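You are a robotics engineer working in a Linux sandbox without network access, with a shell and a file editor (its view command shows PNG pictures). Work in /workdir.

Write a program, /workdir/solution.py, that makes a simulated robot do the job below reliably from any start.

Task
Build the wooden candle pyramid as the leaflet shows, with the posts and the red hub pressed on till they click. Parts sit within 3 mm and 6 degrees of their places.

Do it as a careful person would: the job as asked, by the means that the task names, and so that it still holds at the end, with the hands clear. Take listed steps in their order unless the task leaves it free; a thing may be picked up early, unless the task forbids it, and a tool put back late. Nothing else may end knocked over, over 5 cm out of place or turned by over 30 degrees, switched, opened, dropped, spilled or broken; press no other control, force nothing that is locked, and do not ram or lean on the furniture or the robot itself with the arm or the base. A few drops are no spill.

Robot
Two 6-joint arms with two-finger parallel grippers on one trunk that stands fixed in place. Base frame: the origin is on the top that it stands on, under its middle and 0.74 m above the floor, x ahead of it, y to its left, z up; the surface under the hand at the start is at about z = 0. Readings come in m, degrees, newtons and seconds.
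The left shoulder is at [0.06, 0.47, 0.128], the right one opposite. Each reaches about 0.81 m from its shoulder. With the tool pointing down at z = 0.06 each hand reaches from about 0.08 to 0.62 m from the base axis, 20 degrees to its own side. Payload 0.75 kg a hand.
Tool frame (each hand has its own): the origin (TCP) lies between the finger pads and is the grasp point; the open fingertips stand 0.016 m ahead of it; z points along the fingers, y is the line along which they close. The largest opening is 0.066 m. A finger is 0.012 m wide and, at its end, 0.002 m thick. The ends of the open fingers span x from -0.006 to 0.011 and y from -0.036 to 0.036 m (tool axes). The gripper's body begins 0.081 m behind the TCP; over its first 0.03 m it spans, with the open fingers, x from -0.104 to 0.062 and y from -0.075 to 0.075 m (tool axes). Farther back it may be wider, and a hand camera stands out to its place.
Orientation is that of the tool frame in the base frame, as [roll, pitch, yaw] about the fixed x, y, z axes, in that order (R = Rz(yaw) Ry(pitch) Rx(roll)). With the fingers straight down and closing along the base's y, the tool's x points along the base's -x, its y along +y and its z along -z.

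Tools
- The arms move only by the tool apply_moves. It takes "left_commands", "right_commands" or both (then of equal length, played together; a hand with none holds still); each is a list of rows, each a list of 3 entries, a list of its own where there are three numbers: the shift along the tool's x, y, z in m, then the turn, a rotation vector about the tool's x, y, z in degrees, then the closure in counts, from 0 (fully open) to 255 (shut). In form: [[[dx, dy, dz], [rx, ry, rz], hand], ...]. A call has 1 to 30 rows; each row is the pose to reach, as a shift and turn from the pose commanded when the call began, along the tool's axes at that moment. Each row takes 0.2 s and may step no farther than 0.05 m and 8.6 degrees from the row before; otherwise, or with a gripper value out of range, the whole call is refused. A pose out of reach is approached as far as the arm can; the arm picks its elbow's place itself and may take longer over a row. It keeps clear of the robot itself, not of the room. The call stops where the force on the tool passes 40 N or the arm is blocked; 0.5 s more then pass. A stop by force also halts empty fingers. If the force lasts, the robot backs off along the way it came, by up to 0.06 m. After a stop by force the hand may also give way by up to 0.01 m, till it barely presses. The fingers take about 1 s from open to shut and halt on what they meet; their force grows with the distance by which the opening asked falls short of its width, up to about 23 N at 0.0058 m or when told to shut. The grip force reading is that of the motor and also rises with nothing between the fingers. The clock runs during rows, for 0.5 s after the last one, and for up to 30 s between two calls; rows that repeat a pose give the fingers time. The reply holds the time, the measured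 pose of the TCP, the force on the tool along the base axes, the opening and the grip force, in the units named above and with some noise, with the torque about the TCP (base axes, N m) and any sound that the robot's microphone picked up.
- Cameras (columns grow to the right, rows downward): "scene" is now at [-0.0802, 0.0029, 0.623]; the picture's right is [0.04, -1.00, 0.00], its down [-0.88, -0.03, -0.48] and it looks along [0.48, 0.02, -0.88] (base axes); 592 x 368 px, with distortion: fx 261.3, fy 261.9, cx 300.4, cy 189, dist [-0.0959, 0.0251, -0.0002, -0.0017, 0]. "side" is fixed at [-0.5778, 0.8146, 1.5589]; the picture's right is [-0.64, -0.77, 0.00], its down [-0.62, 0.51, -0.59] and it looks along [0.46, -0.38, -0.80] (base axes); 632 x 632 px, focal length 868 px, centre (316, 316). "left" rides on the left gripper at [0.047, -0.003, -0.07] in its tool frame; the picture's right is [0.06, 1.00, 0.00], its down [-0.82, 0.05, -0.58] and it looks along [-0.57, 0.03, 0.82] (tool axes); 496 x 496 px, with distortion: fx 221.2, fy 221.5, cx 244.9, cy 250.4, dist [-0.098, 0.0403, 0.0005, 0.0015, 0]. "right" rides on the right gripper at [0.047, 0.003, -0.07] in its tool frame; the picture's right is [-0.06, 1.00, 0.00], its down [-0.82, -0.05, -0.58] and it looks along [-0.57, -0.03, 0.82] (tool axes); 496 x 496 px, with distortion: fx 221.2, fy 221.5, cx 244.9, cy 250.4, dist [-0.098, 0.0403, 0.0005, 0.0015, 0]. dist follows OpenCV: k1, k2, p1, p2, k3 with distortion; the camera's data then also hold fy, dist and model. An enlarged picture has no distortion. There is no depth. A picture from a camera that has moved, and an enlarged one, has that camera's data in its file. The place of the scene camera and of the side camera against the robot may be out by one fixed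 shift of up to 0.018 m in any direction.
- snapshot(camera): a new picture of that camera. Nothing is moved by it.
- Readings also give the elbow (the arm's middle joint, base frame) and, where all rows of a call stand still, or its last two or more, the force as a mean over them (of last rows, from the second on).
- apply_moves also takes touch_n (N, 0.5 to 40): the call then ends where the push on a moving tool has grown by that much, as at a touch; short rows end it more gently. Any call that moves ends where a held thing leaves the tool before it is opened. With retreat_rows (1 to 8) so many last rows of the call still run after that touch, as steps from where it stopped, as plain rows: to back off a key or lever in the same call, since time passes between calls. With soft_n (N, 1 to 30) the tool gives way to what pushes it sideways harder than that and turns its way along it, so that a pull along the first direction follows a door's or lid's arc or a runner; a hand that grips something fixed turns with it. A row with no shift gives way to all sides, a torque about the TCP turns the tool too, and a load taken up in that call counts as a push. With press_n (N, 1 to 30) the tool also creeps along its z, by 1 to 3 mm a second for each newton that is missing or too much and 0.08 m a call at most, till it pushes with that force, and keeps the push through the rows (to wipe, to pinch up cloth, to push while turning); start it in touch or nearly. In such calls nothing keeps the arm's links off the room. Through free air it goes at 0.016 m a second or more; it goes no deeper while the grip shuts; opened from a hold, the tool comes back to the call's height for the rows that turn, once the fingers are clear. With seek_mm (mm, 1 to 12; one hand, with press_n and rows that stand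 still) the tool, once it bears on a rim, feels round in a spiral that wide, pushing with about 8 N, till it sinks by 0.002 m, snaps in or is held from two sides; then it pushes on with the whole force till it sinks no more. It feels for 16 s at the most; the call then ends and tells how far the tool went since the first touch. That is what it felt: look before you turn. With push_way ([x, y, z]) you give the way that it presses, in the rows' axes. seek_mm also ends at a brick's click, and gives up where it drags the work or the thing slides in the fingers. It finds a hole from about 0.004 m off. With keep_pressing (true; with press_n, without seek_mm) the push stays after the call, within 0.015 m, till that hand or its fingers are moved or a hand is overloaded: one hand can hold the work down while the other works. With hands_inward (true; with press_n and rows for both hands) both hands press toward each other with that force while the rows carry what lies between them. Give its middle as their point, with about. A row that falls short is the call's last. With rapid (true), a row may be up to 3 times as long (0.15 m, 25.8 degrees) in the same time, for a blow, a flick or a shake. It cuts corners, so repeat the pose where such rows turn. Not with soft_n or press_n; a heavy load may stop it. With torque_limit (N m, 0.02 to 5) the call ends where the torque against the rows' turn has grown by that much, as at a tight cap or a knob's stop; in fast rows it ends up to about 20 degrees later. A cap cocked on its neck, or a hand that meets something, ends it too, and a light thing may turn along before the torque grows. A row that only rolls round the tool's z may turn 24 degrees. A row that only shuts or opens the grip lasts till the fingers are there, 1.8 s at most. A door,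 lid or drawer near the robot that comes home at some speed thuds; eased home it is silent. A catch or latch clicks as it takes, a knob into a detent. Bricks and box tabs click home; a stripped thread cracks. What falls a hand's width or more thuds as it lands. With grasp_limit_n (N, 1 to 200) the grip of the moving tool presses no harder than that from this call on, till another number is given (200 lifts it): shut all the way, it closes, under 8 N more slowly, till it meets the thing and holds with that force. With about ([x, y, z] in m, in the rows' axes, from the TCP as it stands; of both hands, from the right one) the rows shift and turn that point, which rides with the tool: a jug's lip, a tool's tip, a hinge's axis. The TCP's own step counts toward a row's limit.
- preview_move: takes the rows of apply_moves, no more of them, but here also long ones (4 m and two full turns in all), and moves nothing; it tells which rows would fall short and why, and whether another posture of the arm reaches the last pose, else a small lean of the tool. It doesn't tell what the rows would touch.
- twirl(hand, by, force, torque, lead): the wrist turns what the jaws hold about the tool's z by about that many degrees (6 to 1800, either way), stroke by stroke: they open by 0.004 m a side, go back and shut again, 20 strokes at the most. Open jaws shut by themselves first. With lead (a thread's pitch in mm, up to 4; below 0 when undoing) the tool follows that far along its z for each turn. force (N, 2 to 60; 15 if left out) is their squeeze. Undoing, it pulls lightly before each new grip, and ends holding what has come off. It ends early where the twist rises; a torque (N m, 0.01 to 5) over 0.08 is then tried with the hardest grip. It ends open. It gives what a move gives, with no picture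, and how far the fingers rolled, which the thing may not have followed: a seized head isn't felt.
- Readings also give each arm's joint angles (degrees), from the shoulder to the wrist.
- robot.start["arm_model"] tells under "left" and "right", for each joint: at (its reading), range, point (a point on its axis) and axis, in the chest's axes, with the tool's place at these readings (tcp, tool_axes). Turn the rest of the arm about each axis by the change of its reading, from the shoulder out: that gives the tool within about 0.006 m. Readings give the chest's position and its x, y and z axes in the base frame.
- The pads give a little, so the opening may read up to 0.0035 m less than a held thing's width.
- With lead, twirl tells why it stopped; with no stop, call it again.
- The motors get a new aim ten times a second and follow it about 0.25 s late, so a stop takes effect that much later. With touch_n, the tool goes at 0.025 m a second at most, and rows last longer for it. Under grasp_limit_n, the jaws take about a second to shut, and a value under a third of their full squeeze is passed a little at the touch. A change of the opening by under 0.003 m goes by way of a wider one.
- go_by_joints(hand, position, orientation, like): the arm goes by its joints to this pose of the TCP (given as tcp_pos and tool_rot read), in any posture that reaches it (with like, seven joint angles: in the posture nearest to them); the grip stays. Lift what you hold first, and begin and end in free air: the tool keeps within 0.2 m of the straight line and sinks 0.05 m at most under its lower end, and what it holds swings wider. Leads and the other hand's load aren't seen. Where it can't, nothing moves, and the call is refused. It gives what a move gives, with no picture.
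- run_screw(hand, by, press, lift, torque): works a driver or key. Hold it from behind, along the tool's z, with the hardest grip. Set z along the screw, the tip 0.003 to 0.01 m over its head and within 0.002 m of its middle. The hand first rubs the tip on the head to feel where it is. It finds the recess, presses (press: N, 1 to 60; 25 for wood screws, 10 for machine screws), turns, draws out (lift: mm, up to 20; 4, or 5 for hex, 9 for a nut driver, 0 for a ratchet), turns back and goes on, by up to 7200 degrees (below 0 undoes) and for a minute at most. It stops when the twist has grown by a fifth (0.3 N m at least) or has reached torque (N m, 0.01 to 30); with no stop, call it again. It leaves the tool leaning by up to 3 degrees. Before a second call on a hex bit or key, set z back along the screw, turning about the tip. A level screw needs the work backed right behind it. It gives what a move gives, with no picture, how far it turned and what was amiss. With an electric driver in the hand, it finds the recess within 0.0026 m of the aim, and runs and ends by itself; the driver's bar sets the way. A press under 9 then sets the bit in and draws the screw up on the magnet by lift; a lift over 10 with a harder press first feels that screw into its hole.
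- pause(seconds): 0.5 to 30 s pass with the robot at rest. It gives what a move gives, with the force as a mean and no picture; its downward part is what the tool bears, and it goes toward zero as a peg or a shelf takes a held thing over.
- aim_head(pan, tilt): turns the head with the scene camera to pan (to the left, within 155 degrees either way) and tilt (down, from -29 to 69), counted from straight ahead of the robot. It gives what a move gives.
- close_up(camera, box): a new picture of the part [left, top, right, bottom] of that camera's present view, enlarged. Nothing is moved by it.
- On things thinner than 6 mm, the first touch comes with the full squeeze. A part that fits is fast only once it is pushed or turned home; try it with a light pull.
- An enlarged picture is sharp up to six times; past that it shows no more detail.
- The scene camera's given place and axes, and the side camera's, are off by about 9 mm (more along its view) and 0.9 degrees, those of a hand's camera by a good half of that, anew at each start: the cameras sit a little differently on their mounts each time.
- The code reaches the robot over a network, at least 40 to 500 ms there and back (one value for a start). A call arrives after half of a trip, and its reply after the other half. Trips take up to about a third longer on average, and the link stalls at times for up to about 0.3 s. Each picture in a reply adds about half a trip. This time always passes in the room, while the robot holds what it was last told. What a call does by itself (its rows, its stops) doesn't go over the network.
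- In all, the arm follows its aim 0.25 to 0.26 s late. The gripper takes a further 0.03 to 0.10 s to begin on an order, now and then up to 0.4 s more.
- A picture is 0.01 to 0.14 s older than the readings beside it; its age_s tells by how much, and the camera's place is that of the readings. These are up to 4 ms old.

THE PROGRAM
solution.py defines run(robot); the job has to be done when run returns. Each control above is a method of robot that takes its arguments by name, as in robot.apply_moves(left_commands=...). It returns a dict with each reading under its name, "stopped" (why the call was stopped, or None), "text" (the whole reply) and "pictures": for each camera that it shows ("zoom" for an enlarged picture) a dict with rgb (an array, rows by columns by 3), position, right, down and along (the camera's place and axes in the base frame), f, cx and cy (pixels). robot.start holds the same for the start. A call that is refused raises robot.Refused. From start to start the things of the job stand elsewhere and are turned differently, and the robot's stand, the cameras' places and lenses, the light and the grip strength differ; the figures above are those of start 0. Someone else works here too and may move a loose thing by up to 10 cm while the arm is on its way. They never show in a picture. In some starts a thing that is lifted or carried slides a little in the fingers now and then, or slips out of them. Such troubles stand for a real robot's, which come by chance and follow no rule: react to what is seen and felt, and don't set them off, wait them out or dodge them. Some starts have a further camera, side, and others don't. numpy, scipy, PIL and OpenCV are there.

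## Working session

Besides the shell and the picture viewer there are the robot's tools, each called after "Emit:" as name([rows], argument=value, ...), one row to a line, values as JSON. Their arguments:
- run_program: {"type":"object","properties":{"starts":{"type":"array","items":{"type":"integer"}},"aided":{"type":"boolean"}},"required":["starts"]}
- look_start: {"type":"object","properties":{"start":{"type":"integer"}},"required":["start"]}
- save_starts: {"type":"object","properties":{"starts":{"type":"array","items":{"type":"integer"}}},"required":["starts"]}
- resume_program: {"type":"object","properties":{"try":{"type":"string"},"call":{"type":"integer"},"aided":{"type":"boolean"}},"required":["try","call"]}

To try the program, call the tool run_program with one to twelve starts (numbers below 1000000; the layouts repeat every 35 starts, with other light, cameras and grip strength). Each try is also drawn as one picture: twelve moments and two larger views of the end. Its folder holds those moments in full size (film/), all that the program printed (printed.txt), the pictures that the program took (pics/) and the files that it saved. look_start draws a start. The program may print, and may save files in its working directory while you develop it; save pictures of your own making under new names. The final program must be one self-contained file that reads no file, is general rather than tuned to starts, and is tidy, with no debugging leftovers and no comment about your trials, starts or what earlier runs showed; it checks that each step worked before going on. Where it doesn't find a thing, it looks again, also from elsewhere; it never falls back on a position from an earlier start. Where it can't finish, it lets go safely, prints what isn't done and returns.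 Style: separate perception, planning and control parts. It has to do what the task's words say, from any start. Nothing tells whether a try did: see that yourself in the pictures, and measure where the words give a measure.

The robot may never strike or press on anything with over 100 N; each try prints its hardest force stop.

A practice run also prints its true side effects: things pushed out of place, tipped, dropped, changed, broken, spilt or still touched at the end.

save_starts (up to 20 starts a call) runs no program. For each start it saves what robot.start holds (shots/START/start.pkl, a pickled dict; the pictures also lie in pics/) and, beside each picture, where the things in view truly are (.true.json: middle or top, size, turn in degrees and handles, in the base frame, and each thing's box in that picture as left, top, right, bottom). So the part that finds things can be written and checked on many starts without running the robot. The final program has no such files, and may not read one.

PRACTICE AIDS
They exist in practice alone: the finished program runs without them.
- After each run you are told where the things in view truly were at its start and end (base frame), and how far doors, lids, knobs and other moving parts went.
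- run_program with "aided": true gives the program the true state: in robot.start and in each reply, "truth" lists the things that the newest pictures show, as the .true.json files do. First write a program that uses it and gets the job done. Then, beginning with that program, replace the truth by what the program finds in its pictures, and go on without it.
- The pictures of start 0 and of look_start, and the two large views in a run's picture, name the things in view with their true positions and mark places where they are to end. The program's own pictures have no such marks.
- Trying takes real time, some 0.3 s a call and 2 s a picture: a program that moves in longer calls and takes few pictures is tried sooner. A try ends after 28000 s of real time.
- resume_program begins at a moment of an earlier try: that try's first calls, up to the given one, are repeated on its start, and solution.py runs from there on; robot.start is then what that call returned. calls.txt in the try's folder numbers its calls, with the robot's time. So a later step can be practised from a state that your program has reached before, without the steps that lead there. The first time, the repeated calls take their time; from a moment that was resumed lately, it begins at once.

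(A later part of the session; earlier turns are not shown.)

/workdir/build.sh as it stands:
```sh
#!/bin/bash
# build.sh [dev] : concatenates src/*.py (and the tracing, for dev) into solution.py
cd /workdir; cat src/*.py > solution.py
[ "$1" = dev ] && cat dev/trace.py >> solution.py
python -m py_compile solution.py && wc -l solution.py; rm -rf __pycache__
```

```bash
cd /workdir; cat src/g_eyes.py src/h_survey.py
```

```text
# ======================================================================================
# Perception: taking pictures and measuring known things in them
# ======================================================================================

def camera_frame(picture):
    left, _, right = np.linalg.svd(np.c_[picture['right'], picture['down'], picture['along']])
    return pose(left @ right, 1000 * np.array(picture['position']))


class Camera(Body):
    def __init__(self, belief, name, picture):
        super().__init__(belief)
        self.name, self.palette = name, Palette(picture['rgb'], 3.5 if name in SIDES else 4.2)
        self.size = np.array(picture['rgb'].shape[1::-1])
        self.lens = np.array([[picture['f'], 0, picture['cx']], [0, picture.get('fy', picture['f']), picture['cy']], [0, 0, 1]])
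        self.distortion = np.array(picture.get('dist', np.zeros(5)), float)

    def box_round(self, points, margin, zoom=6):
        """The part of the picture, in its proportions, that shows these points of the world."""
        seen = carry(inverse(self.world()), points)
        seen = np.c_[np.clip(seen[:, :2] / seen[:, 2:].clip(10), -1.3, 1.3), np.ones(len(seen))]
        pixels = cv2.projectPoints(seen, np.zeros(3), np.zeros(3), self.lens, self.distortion)[0][:, 0]
        low, high = np.clip(pixels.min(0) - margin, 0, self.size), np.clip(pixels.max(0) + margin, 0, self.size)
        size = self.size * np.clip(((high - low) / self.size).max(), min(1 / zoom, 1), 1)
        corner = np.clip((low + high - size) / 2, 0, self.size - size)
        return [int(value) for value in (*corner, *(corner + size))]


class Eyes:
    """Measures things with the cameras and corrects the belief."""

    FINEST, CLEAR = 0.2, 0.72

    def __init__(self, rig, scene):
        self.rig, self.belief, self.scene = rig, rig.belief, scene

    def take(self, camera, box):
        picture = self.rig.call('close_up', camera=camera.name, box=box)['pictures']['zoom']
        if camera.name in self.rig.hands:
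            self.rig.hands[camera.name].follow(camera_frame(picture) @ inverse(camera.link))
        else:
            camera.link = camera_frame(picture)
        return View(picture, camera.palette)

    def frame(self, camera, bodies, slack=0):
        """A close-up of these things, with room for the doubt about them."""
        points = np.vstack([carry(body.world(), body.kind.cloud) for body in bodies])
        zoom = 6
        for body in bodies:
            frame, spread, _ = self.belief.between(camera, body)
            scale = norm(carry(frame, body.kind.solid.bounds()[0])) / camera.lens[0, 0]
            slack = max(slack, 2.5 * np.sqrt(np.diag(spread)[:3].max()) / scale)
            zoom = min(zoom, scale / self.FINEST)
        return self.take(camera, camera.box_round(points, 8 + slack, zoom))

    def others(self, camera, *without):
        """All else that may show or hide something, in the camera's frame."""
        hand, eye = self.rig.hands.get(camera.name), inverse(camera.world())
        shapes = self.scene.shapes(hand, *without) + (hand.shapes()[:1] if hand else [])
        return [(solid, eye @ frame) for solid, frame in shapes]

    def fit(self, camera, view, body, change=np.eye(4)):
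        """The best fit near where the thing is believed to be after this change."""
        prior, spread, _ = self.belief.between(camera, body)
        steps = adjoint(inverse(change))
        prior, spread = prior @ change, steps @ spread @ steps.T + Belief.MODEL_ERROR
        sight = (view, body.kind.solid, self.others(camera, body))
        best = Fit([sight], prior, spread)
        start = best_shift(sight, prior, spread)
        if norm(start[:3, 3] - best.frame[:3, 3]) > 1.5:
            best = max(best, Fit([sight], prior, spread, start), key=Fit.merit)
        best.change = change
        return best

    def measure(self, camera, view, body, changes=(np.eye(4),)):
        """Fits the thing near where it is believed to be, or may have slid. Gives the fit; None if it is not there."""
        fit = max((self.fit(camera, view, body, change) for change in changes), key=Fit.merit)
        if fit.support < self.CLEAR and body.slack is not None:
            firm = self.belief.spread.copy()
            body.loosen(*body.slack)
            loose = max((self.fit(camera, view, body, change) for change in changes), key=Fit.merit)
            if loose.trusted() and loose.support > fit.support + 0.1:
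                fit = loose
            else:
                self.belief.spread = firm
        if not fit.trusted():
            return None
        body.change(fit.change)
        self.belief.learn(camera, body, fit.frame, fit.information, fit.pull)
        return fit

    def look(self, camera, body):
        """Takes a picture of a thing and measures it; if it rides round on another, that one first."""
        if not self.scene.rides(body):
            return self.measure(camera, self.frame(camera, [body]), body)
        self.scene.right_rotor()
        view = self.frame(camera, [body, body.parent])
        self.measure_turning(camera, view, body.parent)
        return self.measure(camera, view, body)

    def glance(self, camera, bodies):
        """Takes in what one picture shows clearly of these things."""
        view = self.frame(camera, bodies)
        for body in bodies:
            fit = self.fit(camera, view, body)
            if fit.trusted() and fit.support > self.CLEAR:
                self.belief.learn(camera, body, fit.frame, fit.information, fit.pull)

    def measure_turning(self, camera, view, body):
        """Measures a thing that may have turned about its axis by any angle."""
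        prior, frame = self.belief.between(camera, body)[0], self.fit(camera, view, body).frame
        missed = [thing.kind for thing in self.scene.lost() if body.parent]
        seats = [seat for seat in self.scene.seats
                 if seat.parent is body and seat.kind in RIDERS and (seat.part or seat.kind in missed)]
        dial = Dial(view, body.kind, frame @ spin(-difference(prior, frame)[5]), self.others(camera, *self.scene.family(body)))
        angle, lead = dial.read(seats)
        body.change(spin(angle))
        body.loosen((0.1, 0.1, 0.1, 0.2, 0.2, 3 if lead > 20 else 10))
        return self.measure(camera, view, body)

    def find_mount(self, hand):
        """Finds where the camera sits on the hand from the fingers, seen at two openings."""
        sights = []
        for gap in (26, 56):
            hand.set_gap(gap)
            view = self.take(hand.camera, [int(side) for side in hand.camera.size.take([0, 1, 0, 1]) * (0.22, 0.2, 0.78, 0.76)])
            sights.append((view, make_fingers(hand.gap, False), ()))
        prior = start = inverse(hand.camera.link)
        for reach, step, width in ((18, 2, 6), (2, 0.5, 3)):
            offsets = grid(*[np.arange(-reach, reach + step, step)] * 3)
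            scores = sum(Outline(view, solid, start).scan(offsets, width) for view, solid, _ in sights)
            start = moved(start, offsets[scores.argmax()])
        fit = Fit(sights, prior, np.diag(np.square([7, 7, 7, 0.6, 0.6, 0.6])), start)
        if fit.support > 0.45:
            hand.camera.put(hand, prior @ inverse(fit.frame), (0.15, 0.15, 0.2, 0.1, 0.1, 0.1))
        return fit.support > 0.45


class Dial:
    """Finds how far a thing has turned about its axis, by drawing it at every angle and comparing the colours.

    Evidence is the area, in square mm, by which a drawing agrees better with the picture."""

    ANGLES = np.arange(0, 360, 3)

    def __init__(self, view, kind, frame, others):
        self.view, self.kind, self.frame, self.others = view, kind, frame, others

    def evidence(self, kind, local, angles, backdrop):
        """For each angle: what is gained by drawing a thing at this place, turned so, over the backdrop."""
        view, points = self.view, carry(local, kind.cloud)
        middle = Z * (points[:, 2].min() + points[:, 2].max()) / 2
        radius, middle = np.linalg.norm(points - middle, axis=1).max(), carry(self.frame, middle)
        stride = max(1.0, view.focal / norm(middle) * min(radius / 50, 2))
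        pixels = grid(*(np.arange(2, size - 2, stride) for size in view.size))
        pixels = pixels[np.linalg.norm(np.cross(view.rays(pixels), middle), axis=1) < radius]
        rays = view.rays(pixels)
        depth, stuff = cast_all(backdrop, rays)[:2]
        before, gains = view.like(stuff, pixels), []
        for angle in angles:
            far, material = cast_all([(kind.solid, self.frame @ spin(angle) @ local)], rays)[:2]
            gains.append((view.like(material, pixels) - before)[far < depth].sum())
        return np.array(gains) * (stride * norm(middle) / view.focal) ** 2

    def read(self, seats):
        """The likeliest angle, given that these seats are or may be filled, and its lead over the average."""
        scores = self.evidence(self.kind, np.eye(4), self.ANGLES[self.ANGLES < self.kind.period], self.others)
        scores = np.resize(scores, len(self.ANGLES))
        if seats:
            local = spin(-yaw_of(seats[0].frame)) @ seats[0].frame
            rider = self.evidence(seats[0].kind, local, self.ANGLES, self.others + [(self.kind.solid, self.frame)])
            for seat in seats:
                scores += np.roll(rider.clip(-100 if seat.part else 0), -round(yaw_of(seat.frame) / 3))
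        best = (scores - 0.3 * np.abs(wrap(self.ANGLES))).argmax()
        return wrap(self.ANGLES[best]), scores[best] - scores.mean()


def best_shift(sight, frame, spread):
    """The frame, shifted within its doubt to where the colours along the outline agree best."""
    view, solid, others = sight
    outline = Outline(view, solid, frame, others)
    sizes, axes = np.linalg.eigh(frame[:3, :3] @ spread[:3, :3] @ frame[:3, :3].T)
    middle, radius = solid.bounds()
    middle = carry(frame, middle)
    across = np.maximum(np.linalg.norm(np.cross(axes.T, unit(middle)), axis=1), radius / norm(middle))
    stride = max(1.5 * outline.scale, (np.sqrt(sizes.clip(0)) * across).max() / 6)
    counts = (3 * np.sqrt(sizes.clip(0)) * across / stride).astype(int)
    offsets = grid(*(np.arange(-count, count + 1) for count in counts)) * (stride / across) @ axes.T
    return moved(frame, offsets[outline.scan(offsets, max(2, stride / outline.scale)).argmax()])


# ======================================================================================
# Perception: finding things whose places are not known
# ======================================================================================

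def stencil(kind, frame):
    """Points on the thing as the camera would see it, their materials, a ring round it, and its heart."""
    middle, radius = kind.solid.bounds()
    middle, span = carry(frame, middle), np.linspace(-1.15, 1.15, 39) * radius
    rays = unit(middle + grid(span, span, [0]) @ turn_between(Z, middle).T)
    far, material = (layer.reshape(39, 39) for layer in cast_all([(kind.solid, frame)], rays)[:2])
    gap, nearest = ndimage.distance_transform_edt(~np.isfinite(far), return_indices=True)
    points = rays.reshape(39, 39, 3) * far[tuple(nearest)][..., None]
    low = carry(inverse(frame), points)[..., 2] < 100
    depth = ndimage.distance_transform_edt(low & (material == kind.colour))
    heart = points.reshape(-1, 3)[(depth - np.linalg.norm(points - middle, axis=2) / radius).argmax()]
    inside, ring = low & (gap == 0), low & (gap > 1) & (gap < 2.3)
    thin = inside.sum() // 70 + 1
    return points[inside][::thin], material[inside][::thin], points[ring][::ring.sum() // 50 + 1], heart


class Search:
    """Matches the things' colours with those parts of a view that nothing known explains."""

    LEAST = 0.5

    def __init__(self, view, eye, others):
        self.view, self.eye = view, eye
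        self.stride = max(1, round(3 * view.focal / eye[2, 3] * -eye[2, 2]))
        self.looks = view.looks[:, ::self.stride, ::self.stride]
        self.rays = view.rays(grid(*(np.arange(count) * self.stride for count in self.looks.shape[1:]))[:, ::-1])
        self.taken = np.zeros(self.looks.shape, bool)
        self.taken[:] = (self.rays @ eye[2, :3] > -0.2).reshape(self.looks.shape[1:])
        for solid, frame in others:
            self.explain(solid, frame)

    def explain(self, solid, frame):
        material = cast_all([(solid, frame)], self.rays)[1].reshape(self.looks.shape[1:])
        for stuff in set(np.unique(material)) - {TABLE}:
            layers = slice(None) if stuff in (GRIPPER, BROWN, PAPER) else stuff
            self.taken[layers] |= cv2.dilate(np.uint8(material == stuff), np.ones((5, 5))) > 0

    def sample(self, layers, material, points):
        pixels = self.view.project(points)
        column, row = np.moveaxis(np.rint(pixels / self.stride).astype(int), -1, 0)
        return layers[material, row.clip(0, layers.shape[1] - 1), column.clip(0, layers.shape[2] - 1)]

    def slide(self, rays, point):
        """The level shifts, in the camera's frame, that bring the point onto each ray."""
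        up = self.eye[2, :3]
        return rays * ((point @ up) / (rays @ up))[:, None] - point

    def placings(self, kind, rest):
        """Frames in this rest and every heading near each patch of the thing's colour, with the rays to that patch."""
        step, below = int(kind.solid.bounds()[1] / 100) + 1, inverse(self.eye)[:3, 3]
        seeds = np.zeros(self.looks.shape[1:], bool)
        seeds[::step, ::step] = True
        seeds = self.rays[(seeds & (self.looks[kind.colour] > 0.6) & ~self.taken[kind.colour]).ravel()]
        spots = carry(self.eye, below + self.slide(seeds, below))[:, :2]
        cells = np.unique(spots // max(0.35 * self.eye[2, 3], 60), axis=0, return_inverse=True)[1].ravel()
        for cell, yaw in itertools.product(np.unique(cells), kind.yaws(rest)):
            frame = spin(yaw) @ rest
            middle = carry(frame, kind.solid.bounds()[0])[:2]
            yield shift(*(spots[cells == cell].mean(0) - middle)) @ frame, seeds[cells == cell]

    def matches(self, kind, placings):
        """The frames at which the colours agree, each with its points in the camera's frame; the best first."""
        fresh = self.looks * ~self.taken
        shown = np.maximum(np.maximum(fresh, fresh[kind.colour]), np.float32(0.45) * self.taken.any(0))
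        radius, inward, found = kind.solid.bounds()[1], inverse(self.eye), []
        for frame, seeds in placings:
            inside, material, ring, heart = stencil(kind, inward @ frame)
            shifts = np.zeros((1, 3)) if seeds is None else self.slide(seeds, heart)
            scores = self.sample(shown, material, inside + shifts[:, None]).mean(1)
            shifts, scores = shifts[scores > self.LEAST], scores[scores > self.LEAST]
            scores = scores - self.sample(fresh, kind.colour, ring + shifts[:, None]).mean(1)
            while len(scores) and scores.max() > self.LEAST:
                best = shifts[scores.argmax()]
                found.append((scores.max(), moved(frame, self.eye[:3, :3] @ best), inside + best))
                scores = np.where(np.linalg.norm(shifts - best, axis=1) > 0.7 * radius, scores, 0)
        return [match[1:] for match in sorted(found, key=FIRST, reverse=True)]

    def candidates(self, kind, rests, seats):
        """For each likely place, the rival frames of the thing there. Its rests take turns in proposing places."""
        middle, radius = kind.solid.bounds()
        marks = middle + radius * np.array([0 * Z, Z, X * (kind.period >= 180)])
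        lists = [self.matches(kind, self.placings(kind, rest)) for rest in rests]
        lists[0][:0] = self.matches(kind, [(seat, None) for seat in seats])
        tried = []

        def is_new(frame):
            return all(np.abs(carry(frame - other, marks)).max() > 15 for other in tried)

        for frame, inside in filter(None, itertools.chain(*itertools.zip_longest(*lists))):
            free = self.sample(self.looks[kind.colour, None] * ~self.taken[kind.colour], 0, inside).mean() > 0.25
            if free and is_new(frame):
                tried.append(frame)
                rivals = [next((other for other, _ in matches if norm(carry(other - frame, middle)) < 0.6 * radius), frame)
                          for matches in lists]
                rivals = list(filter(is_new, rivals))
                tried += rivals
                yield [frame] + rivals


class Survey:
    """Finds the table and everything on it."""

    ON_TABLE = (300, 300, 0.1, 0.05, 0.05, 8)
    ASKEW = (300, 300, 2, 5, 5, 10)

    def __init__(self, rig, scene, eyes):
        self.rig, self.belief, self.scene, self.eyes = rig, rig.belief, scene, eyes

    def overview(self, camera):
        return self.eyes.take(camera, [0, 0, *map(int, camera.size)])

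    def map_table(self, view):
        """Takes the table's edges from its green top, and tells walls from a neighbouring table."""
        eye = self.rig.head.world()
        green = ndimage.binary_opening(cv2.GaussianBlur(view.looks[TABLE], (0, 0), 1) > 0.6, iterations=2)
        labels = ndimage.label(green)[0]
        rays = view.rays(np.argwhere(labels == np.bincount(labels[green]).argmax())[:, ::-1]) @ eye[:3, :3].T
        points = eye[:3, 3] - rays * eye[2, 3] / rays[:, 2:]
        low, high = points.min(0), points.max(0)
        walled = []
        for turn in (0, 90, 180, 270):
            beyond = (low + high) / 2 + heading(turn) * ((high - low) / 2 + 50)
            beyond = carry(inverse(eye), beyond + np.outer(range(-100, 300, 10), abs(heading(turn + 90))))
            walled.append(turn != 180 and view.like(WOOD, view.project(beyond)).mean() < 0.4)
        self.scene.table, self.scene.room = (low, high), [(make_room(low, high, walled), np.eye(4))]

    def tiles(self, camera):
        """Enlarged pictures that together cover the camera's view."""
        for corner in grid((0.3, 0, 0.6), (0.15, 0.4)):
            yield self.eyes.take(camera, [int(side) for side in np.r_[corner, corner + 0.4] * np.tile(camera.size, 2)])

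    def search(self, camera, view):
        """Looks for all lost things in this view; when few are left, also for fallen ones."""
        fallen = len(self.scene.lost()) < 6
        search = Search(view, camera.world(), self.eyes.others(camera))
        for kind in dict.fromkeys(thing.kind for thing in self.scene.lost()):
            wanted = [thing for thing in self.scene.lost() if thing.kind is kind]
            rests = kind.rests if fallen else kind.rests[:1]
            seats = [rack.world() @ seat for rack in self.scene.all(RACK) for seat in RACK_SEATS if kind is VANE]
            search.eye, misses = camera.world(), 0
            for rivals in search.candidates(kind, rests, seats):
                if not self.scene.is_on_table(carry(rivals[0], kind.solid.bounds()[0])):
                    continue
                if self.confirm(camera, wanted[0], [frame for rival in rivals for frame in self.borne(camera, kind, rival)]):
                    for member in self.scene.family(wanted.pop(0)):
                        search.explain(member.kind.solid, inverse(camera.world()) @ member.world())
                else:
                    misses += 1
                if not wanted or misses > 1 + len(rests) + len(wanted):
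                    break

    def search_seats(self, camera):
        """Looks whether lost parts are in fact in their seats."""
        for thing in self.scene.lost():
            seats = [seat for seat in self.scene.free(thing.kind) if seat.parent in self.scene.pyramid()]
            if seats:
                view = self.eyes.frame(camera, [seats[0].parent, self.suppose(camera, thing, seats[0].world())])
                if thing.kind in RIDERS:
                    self.scene.right_rotor()
                    self.eyes.measure_turning(camera, view, seats[0].parent)
                for seat in seats:
                    likely = self.presence(camera, view, self.suppose(camera, thing, seat.world()), 0) > 0.4
                    if likely and self.confirm(camera, thing, [seat.world()]):
                        break

    def borne(self, camera, kind, frame):
        """Where on the line of sight to this frame the thing may lie: on the table, or on something flat."""
        if kind in (LEAFLET, BASE, RACK) or kind.lowest(frame) > 2:
            return [frame]
        floors = [(thing.kind.solid, inverse(thing.world())) for thing in self.scene.things
                  if thing.kind in (BASE, RACK) or thing is self.scene.seats[0].part]
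        sight, frames = camera.world()[:3, 3] - carry(frame, kind.solid.bounds()[0]), []
        for height in (0, PLATE_TOP, RACK_TOP, WASHER_TOP + DISC_TOP):
            raised = moved(frame, sight * height / sight[2])
            foot = carry(raised, kind.solid.bounds()[0]) * (1, 1, 0) + Z * height
            sunk = np.any([solid.distance(carry(inward @ raised, kind.cloud)) < -3 for solid, inward in floors], axis=0)
            held = height == 0 or any(abs(solid.distance(carry(inward, [foot]))[0]) < 2 for solid, inward in floors)
            frames += [raised] * int(held and sunk.mean() < 0.2)
        return frames or [frame]

    def suppose(self, camera, thing, frame):
        """Believes the thing to be on the line of sight to this frame, and at its height."""
        if thing.kind is BASE:
            frame = pose(rot(Z * yaw_of(thing.frame)), frame[:3, 3])
        standing = tilt_of(frame) < 1 and frame[2, 3] < 1 and thing.kind is not LEAFLET
        thing.put(None, frame, self.ON_TABLE if standing else self.ASKEW)
        seen = self.belief.between(camera, thing)[0]
        ray = unit(inverse(seen)[:3, 3] - thing.kind.solid.bounds()[0])
        self.belief.learn(camera, thing, seen, np.pad((np.eye(3) - np.outer(ray, ray)) / 4 ** 2, (0, 3)))
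        return thing

    def confirm(self, camera, thing, rivals):
        """Takes a closer look at a place, and keeps the best of the rival frames if its edges are there."""
        thing.slack = None
        view = self.eyes.frame(camera, [self.suppose(camera, thing, rivals[0])])
        self.scene.found.add(thing)
        if len(rivals) > 1:
            merits = [self.eyes.fit(camera, view, self.suppose(camera, thing, frame)).merit() for frame in rivals]
            self.suppose(camera, thing, rivals[np.argmax(merits)])
        turning = thing.kind in (BASE, TURNTABLE, HUB) and tilt_of(thing.frame) < 5
        fit = (self.eyes.measure_turning if turning else self.eyes.measure)(camera, view, thing)
        if fit and fit.count > 40:
            self.scene.settle(thing, (1, 1, 1, 1, 1, 2))
        else:
            self.scene.forget(thing)
        return thing in self.scene.found

    def sweep(self, camera, view):
        """Searches the camera's whole view, then piece by piece; tells whether all is found."""
        for piece in itertools.chain([view], self.tiles(camera)):
            self.search(camera, piece)
            if not self.scene.lost():
                return True
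        return False

    def presence(self, camera, view, thing, if_hidden=1):
        """How much the thing's place looks like it (0 to 1), where it would stand out."""
        points, materials = stencil(thing.kind, inverse(camera.world()) @ thing.world())[:2]
        far, behind = cast_all(self.eyes.others(camera, thing), unit(points))[:2]
        pixels = view.project(points)
        shown = view.holds(pixels) & (far > np.linalg.norm(points, axis=1) - 1)
        telling = shown & (behind != materials)
        like = np.maximum(view.like(materials, pixels), view.like(thing.kind.colour, pixels) * (behind != thing.kind.colour))
        return like[telling].mean() if shown.mean() > 0.4 and telling.mean() > 0.15 else if_hidden

    def doubts(self):
        """The things that seem to have left their places. Under the crossbar, the snowmen no longer show well."""
        head = self.rig.head
        view, unseen = self.overview(head), (LEAFLET, SNOWMAN) if self.scene.one(CROSSBAR).parent else (LEAFLET,)
        return [thing for thing in self.scene.things if thing.kind not in unseen and self.presence(head, view, thing) < 0.25]

    def recheck(self, things):
        """Measures the base and these things with the head, and forgets those that are not there."""
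        for thing in dict.fromkeys(self.scene.all(BASE) + things):
            if self.scene.known(thing) and not self.eyes.look(self.rig.head, thing):
                self.scene.forget(thing)
```

```bash
cd /workdir; cat src/f_belief.py src/c_parts.py
```

```text
# ======================================================================================
# Perception: one joint belief about where the hands, the cameras and the things are
# ======================================================================================

class Body:
    """Anything with a pose. Its uncertain frame follows a known link from its parent."""

    def __init__(self, belief, kind=None):
        self.belief, self.kind = belief, kind
        self.parent, self.link, self.frame, self.slack = None, np.eye(4), np.eye(4), None
        self.slot = belief.enrol(self)

    def world(self):
        local = self.link @ self.frame
        return local if self.parent is None else self.parent.world() @ local

    def slopes(self):
        """The step, in its own axes, that each unknown of the belief gives this body."""
        result = np.zeros((6, len(self.belief.spread)))
        if self.parent is not None:
            result = adjoint(inverse(self.link @ self.frame)) @ self.parent.slopes()
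        result[:, self.slot] += np.eye(6)
        return result

    def correct(self, step):
        self.frame = nudge(self.frame, step)

    def put(self, parent, frame, doubt, about=None):
        """Forgets what was known and sets the body anew."""
        self.parent, self.frame = parent, frame
        self.belief.spread[self.slot, :] = self.belief.spread[:, self.slot] = 0
        self.loosen(doubt, about)
        return self

    def change(self, by):
        """Moves the body by a known shift and turn in its own axes."""
        steps, spread = adjoint(inverse(by)), self.belief.spread
        self.frame = self.frame @ by
        spread[self.slot, :] = steps @ spread[self.slot, :]
        spread[:, self.slot] = spread[:, self.slot] @ steps.T

    def loosen(self, doubt, about=None):
        """Adds doubt: shifts and turns in the frame `about`, by default the parent's axes at the body."""
        about = shift(*self.frame[:3, 3]) if about is None else about
        steps = adjoint(inverse(self.frame) @ about) * doubt
        self.belief.spread[self.slot, self.slot] += steps @ steps.T

    def fade(self, keep, doubt):
        """Lets a passing error die away and a new one of the same size take its place."""
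        self.frame = nudge(np.eye(4), keep * difference(np.eye(4), self.frame))
        self.belief.spread[self.slot, :] *= keep
        self.belief.spread[:, self.slot] *= keep
        self.belief.spread[self.slot, self.slot] += (1 - keep ** 2) * np.diag(np.square(doubt))


class Linkage(Body):
    """An arm's end. Its unknowns are the offsets of the joints from their readings."""

    def __init__(self, belief, kinematics):
        super().__init__(belief)
        self.kinematics, self.joints, self.offsets = kinematics, np.zeros(6), np.zeros(6)
        belief.spread[self.slot, self.slot] = np.diag(np.square([0.8, 0.6, 0.8, 2.5, 1.5, 2.5]))

    def world(self):
        return self.kinematics.forward(self.joints + self.offsets)

    def slopes(self):
        result = np.zeros((6, len(self.belief.spread)))
        result[:, self.slot] = self.kinematics.jacobian(self.joints + self.offsets)
        return result

    def correct(self, step):
        self.offsets = self.offsets + step


class Belief:
    """A Kalman filter with six unknowns for each body."""

    MODEL_ERROR = np.diag(np.square([0.12, 0.12, 0.12, 0.12, 0.12, 0.12]))

    def __init__(self):
        self.bodies, self.spread = [], np.zeros((0, 0))

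    def enrol(self, body):
        self.bodies.append(body)
        self.spread = np.pad(self.spread, (0, 6))
        return slice(len(self.spread) - 6, len(self.spread))

    def between(self, viewer, body):
        """The body's frame in the viewer's, its covariance, and its slopes."""
        frame = inverse(viewer.world()) @ body.world()
        slopes = body.slopes() - adjoint(inverse(frame)) @ viewer.slopes()
        return frame, slopes @ self.spread @ slopes.T, slopes

    def learn(self, viewer, body, seen, information, pull=np.zeros(6)):
        """Takes in a measurement: the body's frame as seen, and how firmly each step of it is held."""
        frame, spread, slopes = self.between(viewer, body)
        temper = np.linalg.inv(np.eye(6) + information @ self.MODEL_ERROR)
        information = temper @ information
        pull = temper @ pull + information @ difference(frame, seen)
        gain = self.spread @ slopes.T @ np.linalg.inv(np.eye(6) + information @ spread)
        for other, step in zip(self.bodies, (gain @ pull).reshape(-1, 6)):
            other.correct(step)
        self.spread = self.spread - gain @ information @ slopes @ self.spread
        self.spread = (self.spread + self.spread.T) / 2


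class Seat:
    """A place in the pyramid for one part."""

    def __init__(self, kind, parent, frame):
        self.kind, self.parent, self.frame = kind, parent, frame
        self.part, self.clicked = None, False

    def world(self):
        return self.parent.world() @ self.frame

    def nearest(self, frame):
        """Of the frames in which a part fills this seat, the one nearest to the given frame."""
        yaw = yaw_of(inverse(self.world()) @ frame)
        return self.world() @ spin(yaw - wrap(yaw, self.kind.period) if self.kind.period >= 180 else yaw)

    def takes(self, frame):
        """Whether a part at this frame sits in it."""
        step = difference(self.nearest(frame), frame)
        return norm(step[:3]) < 3 and norm(step[3:]) < 9

    def holds(self, part):
        """Whether this part is home in it."""
        return part.kind is self.kind and self.takes(part.world()) and (self.clicked or self.kind not in (POST, HUB))


class Scene:
    """The kit, those of its things whose places are known, and what stands round them."""

    def __init__(self, rig):
        self.hands = rig.hands
        self.kit = [Body(rig.belief, kind) for kind in KINDS for _ in range(kind.count)]
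        self.seats = [Seat(kind, self.one(parent), frame) for kind, parent, frames in STEPS for frame in frames]
        self.found, self.room, self.table = set(), [], None

    def known(self, thing):
        return thing in self.found and (thing.parent not in self.kit or self.known(thing.parent))

    @property
    def things(self):
        return [thing for thing in self.kit if self.known(thing)]

    def all(self, kind):
        return [thing for thing in self.things if thing.kind is kind]

    def one(self, kind):
        return next(thing for thing in self.kit if thing.kind is kind)

    def lost(self):
        return [thing for thing in self.kit if thing not in self.found]

    def loose(self, kind=None):
        return [thing for thing in self.things if thing.parent is None and kind in (None, thing.kind)]

    def free(self, kind=None):
        return [seat for seat in self.seats if seat.part is None and kind in (None, seat.kind)]

    def rides(self, thing):
        """Whether it goes round with the rotor."""
        return thing.kind in RIDERS and thing.parent in self.kit

    def family(self, body):
        """The thing and all that is fitted to it."""
        return [body] + [member for thing in self.things if thing.parent is body for member in self.family(thing)]

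    def pyramid(self):
        return [member for base in self.all(BASE) for member in self.family(base)]

    def seat_of(self, part):
        """The free seat in which the part is home, if any."""
        return next((seat for seat in self.free(part.kind) if seat.parent in self.pyramid() and seat.holds(part)), None)

    def settle(self, part, doubt):
        """Notes where a part has come to rest: home in a seat, or loose."""
        frame = part.world()
        for seat in self.seats:
            seat.part = None if seat.part is part else seat.part
        seat = self.seat_of(part)
        if seat:
            seat.part = part.put(seat.parent, inverse(seat.parent.world()) @ frame, doubt)
        elif part.parent is not None:
            part.put(None, frame, doubt)
        part.slack = ((3, 3, 4, 5, 5, 8) if seat else (6, 6, 3, 7, 7, 10), None)
        return seat

    def right_rotor(self):
        """Left alone, the turntable rights itself on its pin; only its angle stays."""
        seat = self.seats[0]
        if seat.part:
            seat.part.put(seat.parent, seat.frame @ spin(yaw_of(seat.part.frame)), (0.35, 0.35, 0.25, 0.25, 0.25, 2))
            seat.part.slack = ((0.5, 0.5, 1.5, 4, 4, 8), None)

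    def forget(self, thing):
        self.found.discard(thing)
        for seat in self.seats:
            seat.part = None if seat.part is thing else seat.part

    def is_on_table(self, point):
        return np.minimum(point - self.table[0], self.table[1] - point)[:2].min() > 35

    def shapes(self, *without):
        """The solids and frames of all but these things and hands."""
        shapes = [(thing.kind.solid, thing.world()) for thing in self.things if thing not in without]
        arms = [shape for hand in self.hands.values() if hand not in without for shape in hand.shapes()]
        return shapes + arms + [(STAND, np.eye(4))] + self.room

    def clearance(self, kind, frame, *without):
        """How far a thing put there would be from all else; below 0 it would overlap."""
        points = carry(frame, kind.cloud[::len(kind.cloud) // 200 + 1])
        return min(solid.distance(carry(inverse(other), points)).min() for solid, other in self.shapes(*without))


# ======================================================================================
# The kit. Each part's origin lies in the face on which it rests once it is fitted.
# ======================================================================================

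PLATE_TOP, WASHER_TOP, CUP_FLOOR, DISC_TOP, POST_SHOULDER, HUB_SEAT = 16, 19, 18, 8, 105, 140
POST_SPAN, CUP_SPAN, PEG_RING, SLOT_RING = 74, 82, 34, 21
PEG_BEARINGS = (-90, 30, 150)
BLADE_TWIST, RACK_TOP, SHAFT_TOP, VANE_SEAT = 28.6, 20, 152, 17.2
FINGER_TIP = 16


def make_base():
    solid = Solid().turned([(103, 0), (104.8, 1.3), (104.8, 8.4), (103.5, 10.2), (101.6, 10.3, RED),
                            (102.15, 11), (100.6, 12.1, WOOD), (100.3, 14.8), (99.2, 16),
                            (13.75, 16, BRASS), (13.75, 19), (2.93, 19), (2.93, 30), (1.95, 31), (0, 31)], WOOD)
    for side in (-1, 1):
        solid.turned([(3.95, 16), (3.95, 27), (2.75, 28.2), (0, 28.2)], WOOD, (side * POST_SPAN, 0))
        solid.turned([(13.2, 16), (16.8, 18.15), (8.9, 18.3), (8.9, 29.2), (0, 29.2)], BRASS, (0, side * CUP_SPAN))
    return solid


def make_turntable():
    solid = Solid().turned([(0, 0), (49.4, 0), (50, 0.6), (50, 3.1, RED), (50.3, 4), (50, 4.95, WHITE), (50, 7.1),
                            (49.4, 8), (10.3, 8, WOOD), (10.3, 12), (6, 20.5), (7, 26), (7, 78), (3, 86.1, STEEL),
                            (2.95, 150.6), (1.6, 152), (0, 152)], WHITE)
    for angle in PEG_BEARINGS:
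        solid.turned([(2.4, 8), (2.4, 14.8), (1.7, 15.8), (0, 15.8)], BRASS, heading(angle)[:2] * PEG_RING)
    return solid


def make_snowman():
    return Solid().turned([(0, 0), (10.3, 0), (11.5, 2.9), (11.5, 14.5), (10.75, 19), (9.6, 22), (7.1, 24.6, RED),
                           (7.85, 26.2), (6.85, 28.1), (6.2, 28.1, WHITE), (7.85, 31.5), (7.8, 34.5), (7, 37.5),
                           (5.9, 39, BLACK), (9, 39), (9, 40.5), (5.75, 40.5), (6.1, 50), (0, 50)], WHITE)


def make_post():
    return Solid().turned([(0, 0), (11, 0), (11, 14), (6.5, 19), (8.95, 24), (9, 28, RED), (9.75, 29), (9, 30, WOOD),
                           (9.05, 33.5), (6.5, 50), (6.5, 74), (8.95, 82), (8.95, 87, RED), (9.75, 88),
                           (8.95, 89, WOOD), (8.95, 105), (3.95, 105), (3.95, 119.8), (2.85, 121), (0, 121)], WOOD)


def make_candle():
    return Solid().turned([(0, 0), (6.35, 0), (7, 0.9), (7, 47), (2, 55), (0, 55)], RED)


def make_crossbar():
    solid = Solid().box((-90, 90), (-11, 11), (0, 12), RED)
    for x, radius in ((-POST_SPAN, 4.4), (0, 3.7), (POST_SPAN, 4.4)):
        solid.turned([(radius, 12.02), (0, 12.02)], HOLE, (x, 0))
    return solid


def make_hub():
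    solid = Solid().turned([(0, 0), (30, 0), (30, 16), (7.4, 16, BRASS), (7.4, 31.7), (3, 35), (4.5, 39),
                            (1.1, 44), (0, 44)], RED)
    for angle in range(0, 360, 60):
        solid.box((17.55, 24.45), (-2.45, 2.45), (15.95, 16.02), HOLE, spin(angle))
    return solid


def make_vane():
    solid = Solid().box((-5.9, 35.9), (-4.25, 4.25), (0, 10.2), WOOD)
    peg = [(x, y, z) for x in (-1, 1) for y in (-1, 1) for z in (0, -12)]
    tip = [(x * 2.2, y * 1.2, -13.2) for x in (-1, 1) for y in (-1, 1)]
    solid.block(np.vstack([np.array(peg) * (3.15, 2.15, 1), tip]), WOOD)
    blade = shift(z=5) @ pose(rot(X * BLADE_TWIST))
    edge = [(28, 9), (77.6, 20.4), (82.6, 19.6), (94.4, 13), (96.1, 9.7)]
    solid.slab(edge + [(x, -y) for x, y in edge], -1.15, 1.15, WOOD, blade)
    middle = np.array([74.1, 0])
    for angle in range(0, 360, 72):
        rim = [middle + heading(angle + turn)[:2] * r for turn, r in ((-36, 3.83), (0, 9.25), (36, 3.83))]
        solid.slab([middle] + rim, 1.15, 1.2, RED, blade)
    return solid


def make_rack():
    solid = Solid().box((-20, 20), (-150, 150), (0, RACK_TOP), BROWN)
    for y in range(-125, 126, 50):
        solid.box((-3.5, 3.5), (y - 2.5, y + 2.5), (RACK_TOP - 0.05, RACK_TOP + 0.02), HOLE)
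    return solid


def make_leaflet():
    """The card leans back; its origin is the middle of its front edge."""
    return Solid().slab([(0, 0), (195, 0), (151, 262)], -211, 211, PAPER, pose(rot(X * 90)))


@functools.lru_cache(64)
def make_fingers(gap, knuckles=True):
    """The two fingers in the tool's frame."""
    solid = Solid()
    tip = [(x, y, FINGER_TIP) for x in (-3, 7) for y in (0, 1.7)]
    root = [(-19.6, 4.6, -30), (-19.6, 22.4, -30), (16, 5.5, -30), (16, 22.4, -30)]
    knuckle = list(itertools.product((-27, 26), (4, 27), (-31, -81)))
    for side in (-1, 1):
        for corners in (tip + root, knuckle)[:1 + knuckles]:
            solid.block((np.array(corners) + Y * gap / 2) * (1, side, 1), GRIPPER)
    return solid


def make_palm():
    """The gripper's rail, motor and two cameras, in the tool's frame."""
    solid = Solid().box((-22, 22), (-75, 75), (-114, -81), GRIPPER).box((-30, 24), (-21, 21), (-165, -110), GRIPPER)
    housing = [(-58, -118), (-97, -98), (-114, -124), (-74, -148), (-24, -140), (-24, -120)]
    return solid.box((22, 62), (-11, 11), (-98, -69), GRIPPER).slab(housing, -23, 23, GRIPPER, pose(rot(X * 90)))


def make_links():
    """The arm's links, each in the frame of the joint that moves it."""
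    links = ([((-45, 45), (-52, 52), (-55, 25))],
             [((-22, 22), (-52, 52), (-20, 50)), ((-17, 17), (-17, 17), (50, 290)), ((-20, 82), (-50, 50), (268, 322))],
             [((-20, 20), (-50, 50), (-20, 45)), ((-17, 17), (-17, 17), (45, 200))],
             [((-24, 28), (-32, 32), (-100, 16))],
             [((-45, 20), (-24, 24), (-20, 45))])
    return [functools.reduce(lambda solid, box: solid.box(*box, GRIPPER), boxes, Solid()) for boxes in links]


def make_stand():
    """The fixed parts of the robot: the arms' feet and the head's mast."""
    solid = Solid().turned([(48, 0), (48, 60), (28, 60), (28, 125), (0, 125)], GRIPPER)
    solid.box((-24, 24), (-24, 24), (0, 520), GRIPPER, pose(rot(Y * -19.5), (0, 0, 110)))
    for y in (-470, 470):
        solid.turned([(106, 0), (106, 14), (70, 14), (70, 78), (0, 78)], GRIPPER, (60, y))
        solid.box((-130, 0), (y - 50, y + 50), (0, 50), GRIPPER)
    return solid


def make_room(low, high, walled):
    """What lies beyond the table's edges: a wall, or else a neighbour that is to be left alone."""
    solid = Solid()
    for turn, edge, wall in zip((0, 90, 180, 270), (high[0], high[1], -low[0], -low[1]), walled):
        solid.box((edge, edge + 3000), (-3000, 3000), (-5, 1500 if wall else 5), PAPER, spin(turn))
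    return solid


def lying(z, pitch, roll=0.0):
    return pose(rot(Y * pitch) @ rot(X * roll), Z * z)


class Kind:
    """A sort of thing. It looks the same after a turn by its period; a period of 0 means it is round.

    Its rests are the ways in which it stays on a level surface, the usual one first."""

    def __init__(self, name, count, solid, colour, period, rests=(np.eye(4),)):
        self.name, self.count, self.solid, self.colour = name, count, solid, colour
        self.period, self.rests = period, rests
        self.cloud = solid.cloud(max(8, solid.bounds()[1] / 15))

    def yaws(self, rest):
        """The headings in which it looks different enough to be searched for."""
        if self is LEAFLET:
            return range(-30, 31, 3)
        if tilt_of(rest) < 1 and self.period < 180 or self is BASE:
            return [0]
        return np.arange(0, self.period if self.period == 180 else 360, min(10, 600 / self.solid.bounds()[1]))

    def leans(self, frame):
        """By what angle a thing at this frame is off each of its rests."""
        if self.period < 180:
            return np.array([abs(tilt_of(frame) - tilt_of(rest)) for rest in self.rests])
        return np.array([angle_between(frame[2, :3], rest[2, :3]) for rest in self.rests])

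    def lowest(self, frame):
        return carry(frame, self.cloud)[:, 2].min()

    def landed(self, frame):
        """A frame turned like this one, with the thing's middle over the origin and its lowest point on the table."""
        turned = pose(frame[:3, :3])
        return moved(turned, -np.r_[carry(turned, self.solid.bounds()[0])[:2], self.lowest(turned)])


UPRIGHT = np.eye(4)
LEAFLET = Kind('leaflet', 1, make_leaflet(), PAPER, 360)
BASE = Kind('base', 1, make_base(), WOOD, 180)
RACK = Kind('rack', 1, make_rack(), BROWN, 180)
TURNTABLE = Kind('turntable', 1, make_turntable(), WHITE, 120, (UPRIGHT, lying(50, 108.5)))
CROSSBAR = Kind('crossbar', 1, make_crossbar(), RED, 180, (UPRIGHT, lying(11, 0, 90)))
HUB = Kind('hub', 1, make_hub(), RED, 60, (UPRIGHT, lying(30, 90), lying(32.4, 134)))
VANE = Kind('vane', 6, make_vane(), WOOD, 360, (lying(13, 9.7, -31.5), lying(5.5, -7.7, -79), lying(13, 3.8, 158)))
POST = Kind('post', 2, make_post(), WOOD, 0, (UPRIGHT, lying(11.3, 91.2)))
SNOWMAN = Kind('snowman', 3, make_snowman(), WHITE, 0, (UPRIGHT, lying(12.8, 95.5)))
CANDLE = Kind('candle', 2, make_candle(), RED, 0, (UPRIGHT, lying(7, 90)))
KINDS = (LEAFLET, BASE, RACK, TURNTABLE, CROSSBAR, HUB, VANE, POST, SNOWMAN, CANDLE)
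RIDERS = (SNOWMAN, VANE)
RACK_SEATS = [shift(y=y) @ spin(yaw) @ lying(RACK_TOP + 1, 4) for y in range(-125, 126, 50) for yaw in (0, 180)]
PALM, LINKS, STAND = make_palm(), make_links(), make_stand()

# The leaflet's steps after the base: which kind goes onto which, and where.
STEPS = ((TURNTABLE, BASE, [shift(z=WASHER_TOP)]),
         (SNOWMAN, TURNTABLE, [spin(angle) @ shift(PEG_RING, 0, DISC_TOP) for angle in PEG_BEARINGS]),
         (POST, BASE, [shift(x, 0, PLATE_TOP) for x in (-POST_SPAN, POST_SPAN)]),
         (CANDLE, BASE, [shift(0, y, CUP_FLOOR) for y in (-CUP_SPAN, CUP_SPAN)]),
         (CROSSBAR, BASE, [shift(z=PLATE_TOP + POST_SHOULDER)]),
         (HUB, TURNTABLE, [shift(z=HUB_SEAT)]),
         (VANE, HUB, [spin(angle) @ shift(SLOT_RING, 0, VANE_SEAT) for angle in range(0, 360, 60)]))
```

```bash
cd /workdir; export OMP_NUM_THREADS=1; ./build.sh; python dev/names.py | grep -v "unused local"; awk 'length>130{print FILENAME": "FNR}' src/*.py; ./build.sh dev; cat dev/trace.py; cp -r src bak/src_ctx7
```

```text
2511 solution.py
unused globals ['CUP_FLOOR', 'SLOT_RING', 'VANE_SEAT', 'run']
attrs unknown ['Counter', 'Refused', 'as_euler', 'as_matrix', 'as_rotvec', 'at', 'equations', 'from_euler', 'from_matrix', 'hand', 'itemgetter', 'neighbors', 'simplices', 'spot', 'start', 'suppress']
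never read []
long lines []
2632 solution.py


# ---------------------------------------------------------------- development tracing (not in the final file)
import os, time, traceback, pickle
np.set_printoptions(precision=2, suppress=True, linewidth=220)
LOG = open('log.txt', 'w'); T00 = time.time(); ST = dict(call=0, fit=0, t=0.0, truth=[]); CPU = collections.Counter()
def log(*a): print(f'[{ST["call"]}|{ST["t"]:.0f}]', *a, file=LOG, flush=True)
def patch(cls, name):
    def deco(f):
        old = getattr(cls, name)
        def new(self, *a, **k): return f(old, self, *a, **k)
        setattr(cls, name, new)
    return deco
def timed(cls, name):
    @patch(cls, name)
    def _(old, self, *a, **k):
        t = time.process_time()
        try: return old(self, *a, **k)
        finally: CPU[name] += time.process_time() - t
def pz(f): return f'{f[:3,3].round(1)} yaw {yaw_of(f):.0f} tilt {tilt_of(f):.1f}'
@patch(Rig, 'call')
def _(old, self, name, **k):
    r = old(self, name, **k); ST['call'] += 1; ST['t'] = r.get('time', ST['t'])
    if r.get('truth'): ST['truth'] = r['truth']
    extra = [l for l in r['text'].split('\n') if l and not l.startswith(('left', 'right', 'time', 'chest', 'head')) and 'stops so far' not in l]
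    if extra and name != 'close_up': log('  TEXT', extra, r.get('stopped'))
    return r
FITS = []
@patch(Eyes, 'fit')
def _(old, self, camera, view, body, change=np.eye(4)):
    prior = self.belief.between(camera, body)[0]; f = old(self, camera, view, body, change); FITS.append((f, difference(prior, f.frame))); return f
@patch(Eyes, 'measure')
def _(old, self, camera, view, body, *a):
    FITS.clear(); ok = old(self, camera, view, body, *a); ST['fit'] += 1
    f, d = max(FITS, key=lambda e: e[0].merit())
    log(f'  fit {ST["fit"]} {camera.name} {body.kind.name} {"ok" if ok else "FAIL"} sup', '/'.join(f'{e[0].support:.2f}' for e in FITS), f'n {f.count:.0f} sur {f.surprise:.1f}', d)
    os.makedirs('fits', exist_ok=True); im = view.rgb.copy()
    for p in Outline(view, body.kind.solid, f.frame, self.others(camera, body), count=400).pixels:
        cv2.circle(im, tuple(np.round(p * 16).astype(int)), 10, (0, 255, 255), -1, cv2.LINE_AA, 4)
    cv2.putText(im, f'{body.kind.name} {f.support:.2f}', (4, 44), 0, 0.6, (255, 255, 0), 2)
    cv2.imwrite(f'fits/{ST["fit"]:03d}.jpg', im[:, :, ::-1], [1, 85])
    return ok
@patch(Eyes, 'measure_turning')
def _(old, self, camera, view, body):
    y = yaw_of(body.world()); ok = old(self, camera, view, body); log(f'  turned {body.kind.name} by {wrap(yaw_of(body.world()) - y):.1f} lead {ST["lead"]:.0f}'); return ok
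@patch(Eyes, 'find_mount')
def _(old, self, hand):
    ok = old(self, hand); log('mount', hand.name, ok, difference(np.eye(4), hand.camera.frame)); return ok
def state(hand): return f'F {hand.read("ft_force")} gap {hand.gap} q {hand.arm.joints.round(0)}'
@patch(Worker, 'travel')
def _(old, self, hand, joints, *a):
    sp = self.planner.roadway(hand); log(f'travel {hand.name} to', hand.kinematics.forward(joints)[:3, 3].round(), joints.round(), f'room {sp.room(hand.joints()):.1f} {sp.room(joints):.1f}')
    return old(self, hand, joints, *a)
@patch(Worker, 'pick')
def _(old, self, move):
    g = move.grip; log(f'===== PICK {move.part.kind.name} {move.hand.name} cost {move.cost:.1f} grip {HANDLING[move.part.kind].grips.index(g)} spare {g.spare} at', pz(move.part.world()), 'spot' if move.spot is not None else '')
    old(self, move); log('  in hand', difference(move.hold, inverse(move.part.frame)), state(move.hand))
@patch(Worker, 'reach_for')
def _(old, self, move):
    old(self, move); log('  grasp miss', difference(move.part.world() @ move.hold, move.hand.world()), state(move.hand))
@patch(Worker, 'crank')
def _(old, self, move): log('===== CRANK', move.hand.name); old(self, move)
@patch(Worker, 'fit')
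def _(old, self, hand, seat, frame): log('----- FIT', seat.kind.name, hand.name, pz(frame)); old(self, hand, seat, frame)
@patch(Worker, 'set_down')
def _(old, self, hand, frame): log('----- SET DOWN', hand.load.kind.name, pz(frame)); ST['seat'] = None; old(self, hand, frame)
@patch(Worker, 'line_up')
def _(old, self, hand, seat, offset, run_up):
    n = ST['call']; ST['seat'] = seat; old(self, hand, seat, offset, run_up); log(f'  lined up in {ST["call"] - n - 1}', self.miss(hand, seat, offset), 'aside', (offset @ rot(Z * hand.arm.joints[0]))[:2])
@patch(Worker, 'watch_from_aside')
def _(old, self, hand, seat):
    m = self.miss(hand, seat); FITS.clear(); old(self, hand, seat); log('  head says', (self.miss(hand, seat) - m)[:5], ' '.join(f'{f.support:.2f}/{f.count:.0f}' for f, _ in FITS))
@patch(Dial, 'read')
def _(old, self, seats):
    r = old(self, seats); ST['lead'] = r[1]; return r
@patch(Hand, 'stroke')
def _(old, self, way, *a):
    old(self, way, *a)
    if self.load: log(f'  stroke {way[2]:.1f}', JOB.worker.miss(self, ST['seat']) if ST.get('seat') and ST['seat'].kind is self.load.kind else '', state(self))
@patch(Worker, 'look_back')
def _(old, self, hand, part):
    ST['seat'] = None; old(self, hand, part); seat = [s for s in self.scene.seats if s.part is part]
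    log('  LEFT', part.kind.name, 'seated ' + str(difference(seat[0].nearest(part.world()), part.world())) if seat else 'loose ' + pz(part.world()))
    near = [t for t in ST['truth'] if part.kind.name in t['name']]
    if near:
        t = min(near, key=lambda t: norm(np.array(t['centre']) * 1000 - carry(part.world(), part.kind.solid.bounds()[0]))); log('  TRUTH', np.array(t['centre']) * 1000, t['yaw'], t['tilt'], 'believed', pz(part.world()))
@patch(Planner, 'swing')
def _(old, self, *a):
    r = old(self, *a); log(f'  swing gain {r[0]:.0f} by {5 * len(r[1])}'); return r
@patch(Scene, 'forget')
def _(old, self, thing): log('  FORGET', thing.kind.name, pz(thing.world())); old(self, thing)
@patch(Survey, 'confirm')
def _(old, self, camera, thing, rivals):
    ok = old(self, camera, thing, rivals)
    if ok: log('  FOUND', thing.kind.name, pz(thing.world()))
    return ok
PRES = []
@patch(Survey, 'presence')
def _(old, self, camera, view, thing, *a):
    p = old(self, camera, view, thing, *a); PRES.append(f'{thing.kind.name[:3]} {p:.2f}')
    if a: log('  in seat?', PRES[-1])
    return p
@patch(Survey, 'doubts')
def _(old, self):
    PRES.clear(); r = old(self); log('  presence', ', '.join(PRES), 'DOUBTS' if r else '', *[t.kind.name for t in r]); return r
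@patch(Setback, '__init__')
def _(old, self, *a): log('!!!!! SETBACK', *a); old(self, *a)
@patch(Job, 'prepare')
def _(old, self):
    old(self); log('prepared; lost', [t.kind.name for t in self.scene.lost()], 'offsets', *(h.arm.offsets for h in self.hands), 'table', self.scene.table)
    for t in ST['truth']:
        if 'base' in t['name']: log('  base error', self.scene.one(BASE).world()[:2, 3] - np.array(t['centre'][:2]) * 1000)
for c, n in ((Planner, 'next_move'), (Planner, 'spot_for'), (Planner, 'seat_for'), (Space, 'route'), (Eyes, 'measure'), (Eyes, 'measure_turning'), (Survey, 'search')): timed(c, n)
def run(robot):
    global JOB
    try:
        JOB = Job(robot); JOB.run()
    except Exception:
        log('CRASH', traceback.format_exc()); raise
    finally:
        log('END free', [s.kind.name for s in JOB.scene.free()], 'real', round(time.time() - T00), 'cpu', round(time.process_time()), {k: round(v) for k, v in CPU.items()})
```

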